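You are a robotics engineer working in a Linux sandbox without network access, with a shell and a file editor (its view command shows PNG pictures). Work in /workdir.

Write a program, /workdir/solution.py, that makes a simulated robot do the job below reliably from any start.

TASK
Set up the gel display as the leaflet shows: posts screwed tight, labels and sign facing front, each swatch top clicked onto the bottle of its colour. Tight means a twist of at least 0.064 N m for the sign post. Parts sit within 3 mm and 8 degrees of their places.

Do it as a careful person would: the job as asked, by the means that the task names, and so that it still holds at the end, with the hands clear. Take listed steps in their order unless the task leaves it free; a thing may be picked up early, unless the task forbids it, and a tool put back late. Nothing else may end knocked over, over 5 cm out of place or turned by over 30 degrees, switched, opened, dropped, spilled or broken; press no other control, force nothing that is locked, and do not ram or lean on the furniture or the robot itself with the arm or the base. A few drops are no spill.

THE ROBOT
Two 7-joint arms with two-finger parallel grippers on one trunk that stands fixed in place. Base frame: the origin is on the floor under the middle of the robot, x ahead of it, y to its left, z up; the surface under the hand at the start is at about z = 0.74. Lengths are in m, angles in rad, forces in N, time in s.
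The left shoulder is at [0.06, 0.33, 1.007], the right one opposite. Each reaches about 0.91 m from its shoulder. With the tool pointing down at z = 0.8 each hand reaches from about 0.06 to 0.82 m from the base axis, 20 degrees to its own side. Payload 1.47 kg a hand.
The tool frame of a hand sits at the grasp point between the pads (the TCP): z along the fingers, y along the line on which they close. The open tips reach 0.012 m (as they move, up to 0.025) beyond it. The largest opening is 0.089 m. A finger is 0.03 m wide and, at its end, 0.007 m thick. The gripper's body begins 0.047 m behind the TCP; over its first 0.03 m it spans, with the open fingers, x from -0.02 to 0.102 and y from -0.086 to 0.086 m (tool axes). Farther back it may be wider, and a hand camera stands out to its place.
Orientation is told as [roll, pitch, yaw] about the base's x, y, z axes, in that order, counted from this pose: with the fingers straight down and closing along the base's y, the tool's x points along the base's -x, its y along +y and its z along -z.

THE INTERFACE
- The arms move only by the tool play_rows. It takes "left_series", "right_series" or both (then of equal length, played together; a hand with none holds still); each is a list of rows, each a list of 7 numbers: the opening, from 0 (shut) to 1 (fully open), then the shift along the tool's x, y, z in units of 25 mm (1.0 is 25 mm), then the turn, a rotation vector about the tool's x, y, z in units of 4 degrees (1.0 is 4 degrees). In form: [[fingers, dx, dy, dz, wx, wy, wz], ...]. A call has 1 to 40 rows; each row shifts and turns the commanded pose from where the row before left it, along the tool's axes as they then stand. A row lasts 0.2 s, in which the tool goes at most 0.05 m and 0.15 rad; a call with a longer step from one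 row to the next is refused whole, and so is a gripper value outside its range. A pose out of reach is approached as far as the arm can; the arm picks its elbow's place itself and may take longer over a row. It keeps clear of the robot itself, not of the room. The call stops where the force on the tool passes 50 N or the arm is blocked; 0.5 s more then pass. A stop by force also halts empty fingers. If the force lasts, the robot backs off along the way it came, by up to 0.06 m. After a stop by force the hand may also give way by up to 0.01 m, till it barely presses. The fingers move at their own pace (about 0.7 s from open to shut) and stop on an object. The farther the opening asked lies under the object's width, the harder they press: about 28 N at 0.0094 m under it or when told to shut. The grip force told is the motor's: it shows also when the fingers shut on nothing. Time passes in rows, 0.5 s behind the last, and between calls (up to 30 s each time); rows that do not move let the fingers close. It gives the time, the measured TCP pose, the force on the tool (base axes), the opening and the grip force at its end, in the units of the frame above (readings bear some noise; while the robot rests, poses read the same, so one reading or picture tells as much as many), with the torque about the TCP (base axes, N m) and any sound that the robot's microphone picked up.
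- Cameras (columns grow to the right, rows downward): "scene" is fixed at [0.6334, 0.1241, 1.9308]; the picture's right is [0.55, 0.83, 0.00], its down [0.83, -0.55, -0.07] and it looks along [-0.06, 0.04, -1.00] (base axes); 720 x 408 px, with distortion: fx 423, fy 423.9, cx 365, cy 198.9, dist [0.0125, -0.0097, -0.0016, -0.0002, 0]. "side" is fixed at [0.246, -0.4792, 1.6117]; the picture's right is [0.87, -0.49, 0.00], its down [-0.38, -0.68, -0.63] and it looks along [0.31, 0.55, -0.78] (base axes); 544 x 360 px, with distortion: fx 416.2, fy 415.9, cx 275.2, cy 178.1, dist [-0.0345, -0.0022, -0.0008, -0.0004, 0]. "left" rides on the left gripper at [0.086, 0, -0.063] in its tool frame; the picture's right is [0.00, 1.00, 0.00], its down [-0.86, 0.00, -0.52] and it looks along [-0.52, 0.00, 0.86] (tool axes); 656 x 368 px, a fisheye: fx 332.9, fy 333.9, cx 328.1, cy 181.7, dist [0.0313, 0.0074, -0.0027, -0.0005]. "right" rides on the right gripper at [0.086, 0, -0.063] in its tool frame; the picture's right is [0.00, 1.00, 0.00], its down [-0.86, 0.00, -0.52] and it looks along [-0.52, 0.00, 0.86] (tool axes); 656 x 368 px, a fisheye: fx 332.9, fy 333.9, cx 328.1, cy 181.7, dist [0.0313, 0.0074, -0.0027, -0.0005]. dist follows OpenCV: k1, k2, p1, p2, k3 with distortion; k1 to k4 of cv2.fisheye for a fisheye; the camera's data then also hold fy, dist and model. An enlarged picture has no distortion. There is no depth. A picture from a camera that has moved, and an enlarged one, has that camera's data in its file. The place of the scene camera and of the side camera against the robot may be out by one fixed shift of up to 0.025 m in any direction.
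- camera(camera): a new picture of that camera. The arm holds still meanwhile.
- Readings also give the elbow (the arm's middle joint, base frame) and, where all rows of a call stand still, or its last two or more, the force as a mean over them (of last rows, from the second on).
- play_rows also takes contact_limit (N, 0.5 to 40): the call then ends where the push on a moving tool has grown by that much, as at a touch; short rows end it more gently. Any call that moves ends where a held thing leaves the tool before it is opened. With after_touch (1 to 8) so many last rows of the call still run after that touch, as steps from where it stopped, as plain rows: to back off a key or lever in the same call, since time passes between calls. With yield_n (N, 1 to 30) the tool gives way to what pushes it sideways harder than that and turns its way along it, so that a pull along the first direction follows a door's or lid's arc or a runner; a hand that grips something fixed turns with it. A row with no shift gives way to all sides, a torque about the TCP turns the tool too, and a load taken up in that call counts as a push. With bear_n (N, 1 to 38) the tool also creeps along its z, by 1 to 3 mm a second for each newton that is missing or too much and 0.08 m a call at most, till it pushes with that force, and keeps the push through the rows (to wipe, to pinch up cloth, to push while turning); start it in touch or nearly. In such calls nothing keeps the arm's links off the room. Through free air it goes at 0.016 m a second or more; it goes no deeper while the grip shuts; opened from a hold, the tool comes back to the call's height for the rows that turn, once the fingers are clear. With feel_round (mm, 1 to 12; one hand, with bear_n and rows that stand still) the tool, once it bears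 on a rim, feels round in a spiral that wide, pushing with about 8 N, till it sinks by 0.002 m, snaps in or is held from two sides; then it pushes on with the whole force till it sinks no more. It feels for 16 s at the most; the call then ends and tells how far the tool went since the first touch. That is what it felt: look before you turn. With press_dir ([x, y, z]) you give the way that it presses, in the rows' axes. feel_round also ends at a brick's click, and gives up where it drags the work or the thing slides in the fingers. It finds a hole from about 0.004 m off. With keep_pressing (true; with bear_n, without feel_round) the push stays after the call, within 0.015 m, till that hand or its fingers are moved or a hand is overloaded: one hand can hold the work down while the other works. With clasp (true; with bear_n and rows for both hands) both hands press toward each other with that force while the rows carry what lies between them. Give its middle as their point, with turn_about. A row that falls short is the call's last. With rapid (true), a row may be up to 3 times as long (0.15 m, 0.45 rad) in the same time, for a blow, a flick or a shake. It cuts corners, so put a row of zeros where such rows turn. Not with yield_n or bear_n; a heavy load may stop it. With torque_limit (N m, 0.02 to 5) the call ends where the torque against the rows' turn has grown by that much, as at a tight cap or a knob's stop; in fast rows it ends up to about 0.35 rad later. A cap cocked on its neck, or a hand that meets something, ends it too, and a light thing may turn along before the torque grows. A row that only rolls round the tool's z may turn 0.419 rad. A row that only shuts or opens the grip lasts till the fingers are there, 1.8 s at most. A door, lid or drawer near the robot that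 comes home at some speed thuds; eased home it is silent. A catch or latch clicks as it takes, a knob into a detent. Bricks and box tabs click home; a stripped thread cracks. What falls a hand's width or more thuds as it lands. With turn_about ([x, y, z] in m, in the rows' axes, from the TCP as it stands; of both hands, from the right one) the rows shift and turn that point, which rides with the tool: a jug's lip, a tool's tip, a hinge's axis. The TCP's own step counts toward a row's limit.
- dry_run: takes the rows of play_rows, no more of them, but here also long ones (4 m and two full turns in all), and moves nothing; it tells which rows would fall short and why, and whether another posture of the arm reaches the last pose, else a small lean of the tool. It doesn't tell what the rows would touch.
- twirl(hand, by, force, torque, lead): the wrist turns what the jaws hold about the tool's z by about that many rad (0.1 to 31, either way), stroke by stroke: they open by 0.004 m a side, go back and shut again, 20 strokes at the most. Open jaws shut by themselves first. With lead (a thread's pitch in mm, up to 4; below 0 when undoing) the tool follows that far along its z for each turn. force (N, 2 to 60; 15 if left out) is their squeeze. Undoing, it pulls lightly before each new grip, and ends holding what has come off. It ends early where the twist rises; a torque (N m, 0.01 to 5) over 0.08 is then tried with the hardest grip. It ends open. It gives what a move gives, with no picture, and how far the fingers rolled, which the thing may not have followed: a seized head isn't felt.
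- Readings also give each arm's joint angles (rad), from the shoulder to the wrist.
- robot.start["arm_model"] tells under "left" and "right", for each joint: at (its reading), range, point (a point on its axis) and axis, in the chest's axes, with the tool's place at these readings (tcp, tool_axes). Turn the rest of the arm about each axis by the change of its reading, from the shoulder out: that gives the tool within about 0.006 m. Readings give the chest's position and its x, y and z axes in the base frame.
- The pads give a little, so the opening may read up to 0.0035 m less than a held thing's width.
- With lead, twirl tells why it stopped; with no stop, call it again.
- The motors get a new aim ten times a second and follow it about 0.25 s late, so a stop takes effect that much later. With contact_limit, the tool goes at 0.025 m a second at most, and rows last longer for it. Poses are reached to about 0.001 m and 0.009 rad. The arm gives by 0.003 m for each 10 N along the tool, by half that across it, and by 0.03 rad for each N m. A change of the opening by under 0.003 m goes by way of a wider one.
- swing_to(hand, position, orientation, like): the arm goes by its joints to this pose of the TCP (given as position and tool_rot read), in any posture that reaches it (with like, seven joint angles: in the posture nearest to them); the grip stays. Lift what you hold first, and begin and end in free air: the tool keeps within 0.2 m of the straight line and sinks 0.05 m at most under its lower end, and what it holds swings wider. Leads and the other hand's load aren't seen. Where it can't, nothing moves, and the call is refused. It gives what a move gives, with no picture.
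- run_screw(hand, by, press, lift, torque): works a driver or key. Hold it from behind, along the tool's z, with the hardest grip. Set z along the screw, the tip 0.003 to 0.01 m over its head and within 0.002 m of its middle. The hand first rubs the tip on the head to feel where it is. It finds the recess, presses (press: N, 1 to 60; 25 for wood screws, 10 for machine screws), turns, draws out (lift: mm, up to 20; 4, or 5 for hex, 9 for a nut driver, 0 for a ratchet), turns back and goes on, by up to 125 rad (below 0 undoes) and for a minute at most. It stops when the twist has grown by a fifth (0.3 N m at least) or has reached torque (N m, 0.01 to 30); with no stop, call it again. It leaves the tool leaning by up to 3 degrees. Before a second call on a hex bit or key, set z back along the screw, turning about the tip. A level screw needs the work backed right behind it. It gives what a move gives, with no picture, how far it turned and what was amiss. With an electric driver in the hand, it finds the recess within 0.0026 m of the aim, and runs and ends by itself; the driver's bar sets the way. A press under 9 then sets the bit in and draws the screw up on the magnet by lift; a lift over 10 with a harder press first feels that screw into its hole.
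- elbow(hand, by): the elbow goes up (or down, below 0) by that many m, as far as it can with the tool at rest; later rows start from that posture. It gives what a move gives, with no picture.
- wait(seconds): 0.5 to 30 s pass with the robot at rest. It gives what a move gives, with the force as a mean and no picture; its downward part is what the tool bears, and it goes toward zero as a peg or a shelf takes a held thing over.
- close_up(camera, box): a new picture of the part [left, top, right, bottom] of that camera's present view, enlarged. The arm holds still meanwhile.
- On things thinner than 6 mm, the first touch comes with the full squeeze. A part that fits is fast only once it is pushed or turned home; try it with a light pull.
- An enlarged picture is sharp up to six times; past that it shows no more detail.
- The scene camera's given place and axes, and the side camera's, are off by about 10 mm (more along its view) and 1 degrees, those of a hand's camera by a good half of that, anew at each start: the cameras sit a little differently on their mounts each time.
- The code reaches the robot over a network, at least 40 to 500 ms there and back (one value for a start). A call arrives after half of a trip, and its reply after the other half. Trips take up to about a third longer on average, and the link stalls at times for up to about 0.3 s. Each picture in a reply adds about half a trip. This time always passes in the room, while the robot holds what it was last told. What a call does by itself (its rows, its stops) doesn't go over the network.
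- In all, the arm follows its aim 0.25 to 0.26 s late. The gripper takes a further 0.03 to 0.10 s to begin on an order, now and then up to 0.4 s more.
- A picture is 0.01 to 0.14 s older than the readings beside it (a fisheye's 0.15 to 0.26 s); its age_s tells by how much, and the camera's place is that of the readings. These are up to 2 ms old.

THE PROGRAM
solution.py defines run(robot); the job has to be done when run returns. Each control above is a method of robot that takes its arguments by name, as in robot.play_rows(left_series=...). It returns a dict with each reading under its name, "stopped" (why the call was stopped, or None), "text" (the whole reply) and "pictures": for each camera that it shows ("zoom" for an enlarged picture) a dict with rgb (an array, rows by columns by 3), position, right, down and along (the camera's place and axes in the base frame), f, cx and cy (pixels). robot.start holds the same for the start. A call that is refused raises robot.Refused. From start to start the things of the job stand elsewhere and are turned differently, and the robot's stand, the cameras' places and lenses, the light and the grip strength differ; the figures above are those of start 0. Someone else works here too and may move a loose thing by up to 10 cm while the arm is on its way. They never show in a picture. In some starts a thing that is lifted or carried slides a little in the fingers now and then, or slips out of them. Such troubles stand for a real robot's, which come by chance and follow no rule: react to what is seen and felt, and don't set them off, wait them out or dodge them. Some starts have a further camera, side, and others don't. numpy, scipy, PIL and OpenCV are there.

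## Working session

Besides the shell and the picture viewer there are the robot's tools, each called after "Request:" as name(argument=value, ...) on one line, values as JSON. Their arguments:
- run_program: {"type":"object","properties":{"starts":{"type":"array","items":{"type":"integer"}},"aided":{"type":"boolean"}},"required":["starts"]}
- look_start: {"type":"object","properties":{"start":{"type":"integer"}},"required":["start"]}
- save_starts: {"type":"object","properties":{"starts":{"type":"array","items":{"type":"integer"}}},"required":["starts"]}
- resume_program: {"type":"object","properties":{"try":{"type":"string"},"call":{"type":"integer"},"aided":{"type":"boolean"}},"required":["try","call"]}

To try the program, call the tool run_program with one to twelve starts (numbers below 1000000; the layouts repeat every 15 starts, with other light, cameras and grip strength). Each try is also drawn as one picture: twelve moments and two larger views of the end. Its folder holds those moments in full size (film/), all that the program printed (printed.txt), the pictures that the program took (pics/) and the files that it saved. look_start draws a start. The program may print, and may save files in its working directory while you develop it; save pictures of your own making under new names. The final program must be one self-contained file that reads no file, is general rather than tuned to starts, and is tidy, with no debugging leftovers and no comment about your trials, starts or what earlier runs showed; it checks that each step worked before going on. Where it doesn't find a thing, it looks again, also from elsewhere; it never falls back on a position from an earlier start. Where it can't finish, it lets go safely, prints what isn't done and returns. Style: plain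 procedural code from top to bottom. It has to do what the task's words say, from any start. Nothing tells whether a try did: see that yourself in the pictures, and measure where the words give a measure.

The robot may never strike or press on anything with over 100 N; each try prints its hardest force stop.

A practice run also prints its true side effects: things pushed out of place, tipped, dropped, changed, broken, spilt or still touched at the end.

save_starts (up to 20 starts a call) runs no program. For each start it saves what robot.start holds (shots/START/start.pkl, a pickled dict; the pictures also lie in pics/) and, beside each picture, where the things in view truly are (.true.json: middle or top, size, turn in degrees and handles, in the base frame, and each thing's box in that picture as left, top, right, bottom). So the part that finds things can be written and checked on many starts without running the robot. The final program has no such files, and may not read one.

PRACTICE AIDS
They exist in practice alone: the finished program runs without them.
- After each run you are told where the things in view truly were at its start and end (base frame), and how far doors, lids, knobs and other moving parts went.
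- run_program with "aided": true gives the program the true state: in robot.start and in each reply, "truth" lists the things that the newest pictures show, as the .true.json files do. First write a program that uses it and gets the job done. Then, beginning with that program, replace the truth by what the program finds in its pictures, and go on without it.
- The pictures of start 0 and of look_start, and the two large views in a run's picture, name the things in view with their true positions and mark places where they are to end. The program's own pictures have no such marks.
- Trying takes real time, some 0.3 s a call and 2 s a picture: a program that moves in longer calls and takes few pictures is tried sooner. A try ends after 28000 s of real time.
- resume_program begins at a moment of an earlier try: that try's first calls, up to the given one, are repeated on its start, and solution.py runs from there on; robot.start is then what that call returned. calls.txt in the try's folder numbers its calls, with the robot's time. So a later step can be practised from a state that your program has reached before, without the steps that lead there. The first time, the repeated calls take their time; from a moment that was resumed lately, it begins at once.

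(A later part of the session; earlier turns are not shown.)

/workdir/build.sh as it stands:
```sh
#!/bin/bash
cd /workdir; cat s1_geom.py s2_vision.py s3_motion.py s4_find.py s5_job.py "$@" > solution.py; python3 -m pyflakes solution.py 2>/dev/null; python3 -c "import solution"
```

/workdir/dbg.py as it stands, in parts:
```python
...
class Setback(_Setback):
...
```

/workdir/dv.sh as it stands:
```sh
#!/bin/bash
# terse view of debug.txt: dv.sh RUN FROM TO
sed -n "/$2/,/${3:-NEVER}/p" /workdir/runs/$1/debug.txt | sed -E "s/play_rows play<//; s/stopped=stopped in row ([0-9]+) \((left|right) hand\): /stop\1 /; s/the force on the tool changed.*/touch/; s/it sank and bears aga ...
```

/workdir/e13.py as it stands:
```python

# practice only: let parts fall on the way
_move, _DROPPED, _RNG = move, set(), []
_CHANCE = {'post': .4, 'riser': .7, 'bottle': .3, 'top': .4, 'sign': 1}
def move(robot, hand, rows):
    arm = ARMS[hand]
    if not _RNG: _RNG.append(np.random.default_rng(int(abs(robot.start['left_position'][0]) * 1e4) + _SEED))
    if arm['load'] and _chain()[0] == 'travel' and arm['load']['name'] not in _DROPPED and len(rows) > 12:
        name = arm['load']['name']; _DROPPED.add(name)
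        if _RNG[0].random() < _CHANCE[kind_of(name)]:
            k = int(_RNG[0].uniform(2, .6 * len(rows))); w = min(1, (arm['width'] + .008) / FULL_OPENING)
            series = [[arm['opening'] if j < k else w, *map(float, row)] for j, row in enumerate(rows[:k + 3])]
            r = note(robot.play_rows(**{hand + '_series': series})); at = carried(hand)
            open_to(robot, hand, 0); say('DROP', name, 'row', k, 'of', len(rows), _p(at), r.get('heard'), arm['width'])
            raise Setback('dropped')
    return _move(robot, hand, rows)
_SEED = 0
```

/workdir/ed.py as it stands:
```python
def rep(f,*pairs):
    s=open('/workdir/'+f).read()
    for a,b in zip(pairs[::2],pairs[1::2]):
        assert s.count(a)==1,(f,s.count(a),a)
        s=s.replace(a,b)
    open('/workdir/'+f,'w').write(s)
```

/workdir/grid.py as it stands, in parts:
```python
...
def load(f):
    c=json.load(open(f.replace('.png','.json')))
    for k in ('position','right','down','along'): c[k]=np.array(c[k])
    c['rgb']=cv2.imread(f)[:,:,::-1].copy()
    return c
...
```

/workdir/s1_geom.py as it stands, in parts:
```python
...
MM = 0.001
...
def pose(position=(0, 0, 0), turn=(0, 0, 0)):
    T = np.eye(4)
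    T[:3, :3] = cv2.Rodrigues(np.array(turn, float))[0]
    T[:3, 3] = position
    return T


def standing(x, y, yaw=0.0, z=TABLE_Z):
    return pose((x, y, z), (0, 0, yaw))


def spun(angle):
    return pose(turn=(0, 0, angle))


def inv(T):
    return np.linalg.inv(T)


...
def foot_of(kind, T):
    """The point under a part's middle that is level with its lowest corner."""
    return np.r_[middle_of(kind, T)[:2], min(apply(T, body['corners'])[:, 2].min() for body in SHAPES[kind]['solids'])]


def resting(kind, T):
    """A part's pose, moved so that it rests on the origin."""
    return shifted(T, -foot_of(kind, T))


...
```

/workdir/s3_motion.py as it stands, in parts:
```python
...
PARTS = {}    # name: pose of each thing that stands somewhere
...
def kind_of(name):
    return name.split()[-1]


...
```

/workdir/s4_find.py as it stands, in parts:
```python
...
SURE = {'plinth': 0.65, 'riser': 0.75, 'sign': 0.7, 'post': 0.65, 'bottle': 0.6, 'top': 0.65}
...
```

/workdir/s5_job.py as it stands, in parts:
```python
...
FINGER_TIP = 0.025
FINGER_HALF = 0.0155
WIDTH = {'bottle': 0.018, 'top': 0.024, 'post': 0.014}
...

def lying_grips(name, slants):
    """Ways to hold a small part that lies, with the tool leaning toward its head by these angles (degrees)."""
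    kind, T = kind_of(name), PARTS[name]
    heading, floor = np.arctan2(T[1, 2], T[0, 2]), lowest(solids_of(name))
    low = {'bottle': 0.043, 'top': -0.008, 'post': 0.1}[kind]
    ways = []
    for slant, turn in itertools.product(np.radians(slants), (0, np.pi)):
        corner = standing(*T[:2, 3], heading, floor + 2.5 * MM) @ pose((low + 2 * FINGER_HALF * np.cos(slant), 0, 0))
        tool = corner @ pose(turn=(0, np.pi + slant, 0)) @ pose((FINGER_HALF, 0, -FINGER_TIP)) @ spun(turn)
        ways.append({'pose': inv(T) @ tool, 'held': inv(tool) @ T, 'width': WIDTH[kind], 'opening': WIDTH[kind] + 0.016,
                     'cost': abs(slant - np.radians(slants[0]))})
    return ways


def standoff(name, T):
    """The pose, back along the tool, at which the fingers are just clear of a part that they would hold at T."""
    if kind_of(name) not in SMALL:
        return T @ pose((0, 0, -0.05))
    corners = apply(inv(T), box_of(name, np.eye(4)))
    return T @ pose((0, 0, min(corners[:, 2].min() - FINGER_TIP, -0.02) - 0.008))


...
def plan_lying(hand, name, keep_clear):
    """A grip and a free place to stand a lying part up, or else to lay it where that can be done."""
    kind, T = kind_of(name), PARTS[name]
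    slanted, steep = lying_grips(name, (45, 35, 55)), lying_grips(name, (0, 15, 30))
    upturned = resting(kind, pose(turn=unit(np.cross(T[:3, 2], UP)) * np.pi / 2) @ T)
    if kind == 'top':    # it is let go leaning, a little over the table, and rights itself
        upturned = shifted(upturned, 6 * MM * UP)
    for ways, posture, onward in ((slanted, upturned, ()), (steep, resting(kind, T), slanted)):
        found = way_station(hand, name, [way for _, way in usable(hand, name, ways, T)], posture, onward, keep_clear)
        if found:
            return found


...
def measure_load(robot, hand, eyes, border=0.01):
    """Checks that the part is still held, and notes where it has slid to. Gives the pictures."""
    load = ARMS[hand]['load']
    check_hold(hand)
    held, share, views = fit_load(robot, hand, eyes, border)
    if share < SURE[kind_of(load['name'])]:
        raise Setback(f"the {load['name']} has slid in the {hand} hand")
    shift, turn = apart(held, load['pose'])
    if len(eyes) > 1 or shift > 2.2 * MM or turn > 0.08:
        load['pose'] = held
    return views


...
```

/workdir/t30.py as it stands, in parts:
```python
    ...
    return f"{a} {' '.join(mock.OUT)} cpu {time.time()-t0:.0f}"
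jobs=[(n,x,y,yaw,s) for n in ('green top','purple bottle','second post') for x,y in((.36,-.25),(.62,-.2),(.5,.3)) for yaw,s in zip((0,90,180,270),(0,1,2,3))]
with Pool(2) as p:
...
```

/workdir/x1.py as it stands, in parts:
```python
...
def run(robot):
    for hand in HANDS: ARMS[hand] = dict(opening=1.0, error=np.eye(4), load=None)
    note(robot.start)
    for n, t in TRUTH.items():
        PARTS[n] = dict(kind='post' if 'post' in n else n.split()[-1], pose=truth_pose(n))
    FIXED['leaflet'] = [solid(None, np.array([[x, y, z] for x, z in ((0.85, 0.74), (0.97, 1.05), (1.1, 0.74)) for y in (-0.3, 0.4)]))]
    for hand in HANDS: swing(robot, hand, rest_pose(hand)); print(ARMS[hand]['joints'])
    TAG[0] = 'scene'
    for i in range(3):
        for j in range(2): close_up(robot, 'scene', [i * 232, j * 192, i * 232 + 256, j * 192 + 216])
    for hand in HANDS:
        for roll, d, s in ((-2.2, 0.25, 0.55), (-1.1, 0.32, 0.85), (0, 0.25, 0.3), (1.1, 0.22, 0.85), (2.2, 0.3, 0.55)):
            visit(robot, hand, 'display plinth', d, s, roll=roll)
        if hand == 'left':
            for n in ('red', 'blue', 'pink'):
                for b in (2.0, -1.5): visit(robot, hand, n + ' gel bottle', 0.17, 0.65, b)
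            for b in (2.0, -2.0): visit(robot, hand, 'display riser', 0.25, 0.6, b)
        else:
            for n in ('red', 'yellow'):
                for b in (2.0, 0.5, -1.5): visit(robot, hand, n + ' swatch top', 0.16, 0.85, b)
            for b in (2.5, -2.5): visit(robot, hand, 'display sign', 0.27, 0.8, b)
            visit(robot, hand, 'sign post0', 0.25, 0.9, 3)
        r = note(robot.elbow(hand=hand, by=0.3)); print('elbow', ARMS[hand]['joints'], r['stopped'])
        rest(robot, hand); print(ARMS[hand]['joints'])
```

```bash
cd /workdir; grep -hE "DROP|SETBACK [^d]|ROOM|ERROR" runs/025_start7/debug.txt | cut -c1-130; echo; grep -hE "DROP" runs/025_start{13,2,12}/debug.txt | cut -c1-130;  ./dv.sh 025_start7 'DROP yellow bottle' | grep -vE "see_at_place|lying_side|elbow|audit|survey|AUDIT" | cut -c1-120 | head -50
```

```text
 147  573.2 DROP riser row 11 of 34 (630.4 214.9 842.9 y69.6 l1.7) None 0.0
 174  641.5 SETBACK the riser has slid in the left hand measure_load<seat<fetch<install<work<carry_on<traced<attempt<attempt
 255  843.7 DROP orange bottle row 5 of 28 (583.1 282.3 836.0 y-162.8 l0.2) None 0.0001
 278  915.8 ROOM orange bottle
 379 1159.1 DROP yellow bottle row 5 of 39 (685.5 108.1 835.6 y-43.8 l0.2) None 0.0
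 402 1228.4 ROOM yellow bottle
 430 1315.9 ROOM yellow bottle
 439 1344.0 SETBACK the yellow top is not where it was seen inspect<move_aside<make_room<fetch<install<work<carry_on<traced<attemp
 462 1412.5 ROOM yellow bottle
 477 1452.3 DROP yellow top row 8 of 42 (615.7 -42.8 864.9 y-90.8 l0.1) thud 0.0002
 498 1515.9 ROOM yellow bottle
 508 1541.5 SETBACK the fingers met something at the yellow top close_on<take_hold<pick_up<move_aside<make_room<fetch<install<work
 531 1608.8 ROOM yellow bottle
 560 1693.4 ROOM yellow bottle
 560 1693.4 SETBACK no grip was found for the yellow bottle make_room<fetch<install<work<carry_on<traced<attempt<attempt

  81  326.1 DROP second post row 10 of 24 (525.6 -98.3 825.9 y1.7 l0.5) None 0.0001
 172  650.8 DROP riser row 25 of 43 (533.3 273.0 841.0 y46.5 l2.9) None 0.0001
 107  392.8 DROP second post row 12 of 24 (624.5 -16.1 828.6 y23.4 l0.2) None 0.0002
 204  733.0 DROP riser row 21 of 48 (639.2 347.7 863.0 y102.5 l9.1) None 0.0
 197  685.4 DROP orange bottle row 12 of 33 (477.7 163.1 836.5 y91.1 l0.2) None 0.0
 403 1181.4 DROP green top row 6 of 31 (593.9 -242.3 887.7 y-99.9 l0.2) thud 0.0
 456 1315.1 DROP teal bottle row 4 of 45 (638.4 200.5 868.6 y-61.8 l0.2) None 0.0
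 587 1663.6 DROP blue bottle row 4 of 50 (613.1 274.2 868.8 y-94.3 l0.4) thud 0.0001
 628 1791.7 DROP pink bottle row 2 of 38 (618.2 387.2 833.1 y-78.5 l0.3) None 0.0001
 834 2320.3 DROP pink top row 7 of 28 (540.6 -203.2 858.2 y-88.9 l0.3) thud 0.0
 885 2443.6 DROP sign row 18 of 37 (694.0 -122.1 954.5 y-64.1 l6.8) thud 0.0001
 379 1159.1 DROP yellow bottle row 5 of 39 (685.5 108.1 835.6 y-43.8 l0.2) None 0.0
 379 1159.1 SETBACK dropped move<travel<seat<fetch<work<carry_on<traced<attempt
 386 1177.5 swing_to swing<rest<overview {} z 1.0205 F [0.1, -0.3, -0.1] w 0.0401 [-0.6 -0.7 -0.2 2.5 -0.2 1.4 0.2]
 396 1198.5 found missing [] (496.6 22.5 740.0 y99.1 l0.0)
 396 1198.5 INSTALL yellow bottle
 398 1212.8 refine inspect bottle pic113 share 0.93 d [1. 0.2 0. ] 1.8
 400 1217.5 refine inspect bottle pic114 share 0.84 d [ 0.5 -0. 0. ] 0.1
 400 1217.5 refine inspect bottle pic114 share 0.86 d [0. 0. 0.] 0.0
 400 1217.5 inspected yellow bottle (663.6 51.9 755.0 y103.2 l90.0) true (695 33 740 y56 l90)
 402 1228.4 ROOM yellow bottle
 402 1228.4 ASIDE blue top
 405 1240.6 refine inspect top pic115 share 0.77 d [-0.6 -0.5 0. ] 0.0
 407 1246.5 refine inspect top pic116 share 0.77 d [ 0.3 -0.1 0. ] 0.0
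 407 1246.5 refine inspect top pic116 share 0.97 d [ 0. -0. 0.] 0.0
 407 1246.5 inspected blue top (737.6 -47.6 740.0 y-98.9 l0.0) 
 407 1246.5 close_on right blue top cost 10 roll -0.53
 410 1253.0 refine close_on top pic117 share 0.95 d [0.1 0.3 0. ] 0.3
 411 1256.1 close_on<take_hold cl5 z 0.7693 F [0.1, -0.2, -0.7] w 0.0395
 412 1257.7 width 0.0239 err [0.3 0.3 0.6] lag [-1.2 2.6 -1.9] [-0.7 2.7 -2.5]
 414 1261.1 set_down (430.0 -290.0 740.0 y0.0 l0.0)
 417 1271.3 load pic118 share 0.91 d [-0.1 -0.3 -0.1] 0.6 
 419 1275.0 lower<set_down cl2.0 z 0.7692 F [-0.1, -0.6, 0.4] w 0.0239 stop9 touch
 426 1299.3 refine inspect bottle pic119 share 0.94 d [1. 0.3 0. ] 1.9
 428 1304.5 refine inspect bottle pic120 share 0.86 d [0.3 0.3 0. ] 0.1
 428 1304.5 refine inspect bottle pic120 share 0.85 d [-0. 0. 0.] 0.0
 428 1304.5 inspected yellow bottle (663.6 52.1 755.0 y103.2 l90.0) true (695 33 740 y56 l90)
 430 1315.9 ROOM yellow bottle
 430 1315.9 ASIDE yellow top
 433 1326.3 refine inspect top pic121 share 0.00 d [0. 0. 0.] 0.0
 435 1331.5 refine inspect top pic122 share 0.00 d [0. 0. 0.] 0.0
 437 1336.8 refine inspect top pic123 share 0.00 d [0. 0. 0.] 0.0
 439 1344.0 refine inspect top pic124 share 0.00 d [ 0.9 -1. 0.1] 1.0
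 439 1344.0 SETBACK the yellow top is not where it was seen inspect<move_aside<make_room<fetch<work<carry_on<traced<atte
 456 1382.8 found missing [] (496.8 22.7 740.0 y99.0 l0.0)
 456 1382.8 INSTALL yellow bottle
 458 1397.0 refine inspect bottle pic132 share 0.95 d [1.1 0.1 0. ] 1.7
 460 1401.6 refine inspect bottle pic133 share 0.87 d [ 0.3 -0.1 0. ] 0.0
 460 1401.6 refine inspect bottle pic133 share 0.87 d [ 0. -0. 0.] 0.0
 460 1401.6 inspected yellow bottle (663.5 51.7 755.0 y58.3 l90.0) true (695 33 740 y56 l90)
 462 1412.5 ROOM yellow bottle
 462 1412.5 ASIDE yellow top
 466 1426.9 refine inspect top pic134 share 0.73 d [ 0.2 -0.6 0. ] 0.0
 468 1433.1 refine inspect top pic135 share 0.66 d [ 0. -0.2 0. ] 0.0
 468 1433.1 refine inspect top pic135 share 0.92 d [-0. -0. 0.] 0.0
 468 1433.1 inspected yellow top (631.2 -24.8 740.0 y-100.6 l0.0) true (632 -25 740 y-100 l0)
 468 1433.1 close_on right yellow top cost 0 roll -0.11
 471 1439.7 refine close_on top pic136 share 0.88 d [0. 0.4 0. ] 0.7
 472 1442.8 close_on<take_hold cl5 z 0.767 F [0.1, 0.7, -0.3] w 0.04
 473 1444.1 width 0.0235 err [-0.2 0.1 0.3] lag [ 0.2 0.1 -1. ] [ 0.2 -0.2 -1.3]
 475 1447.5 set_down (460.0 -230.0 740.0 y0.0 l0.0)
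```

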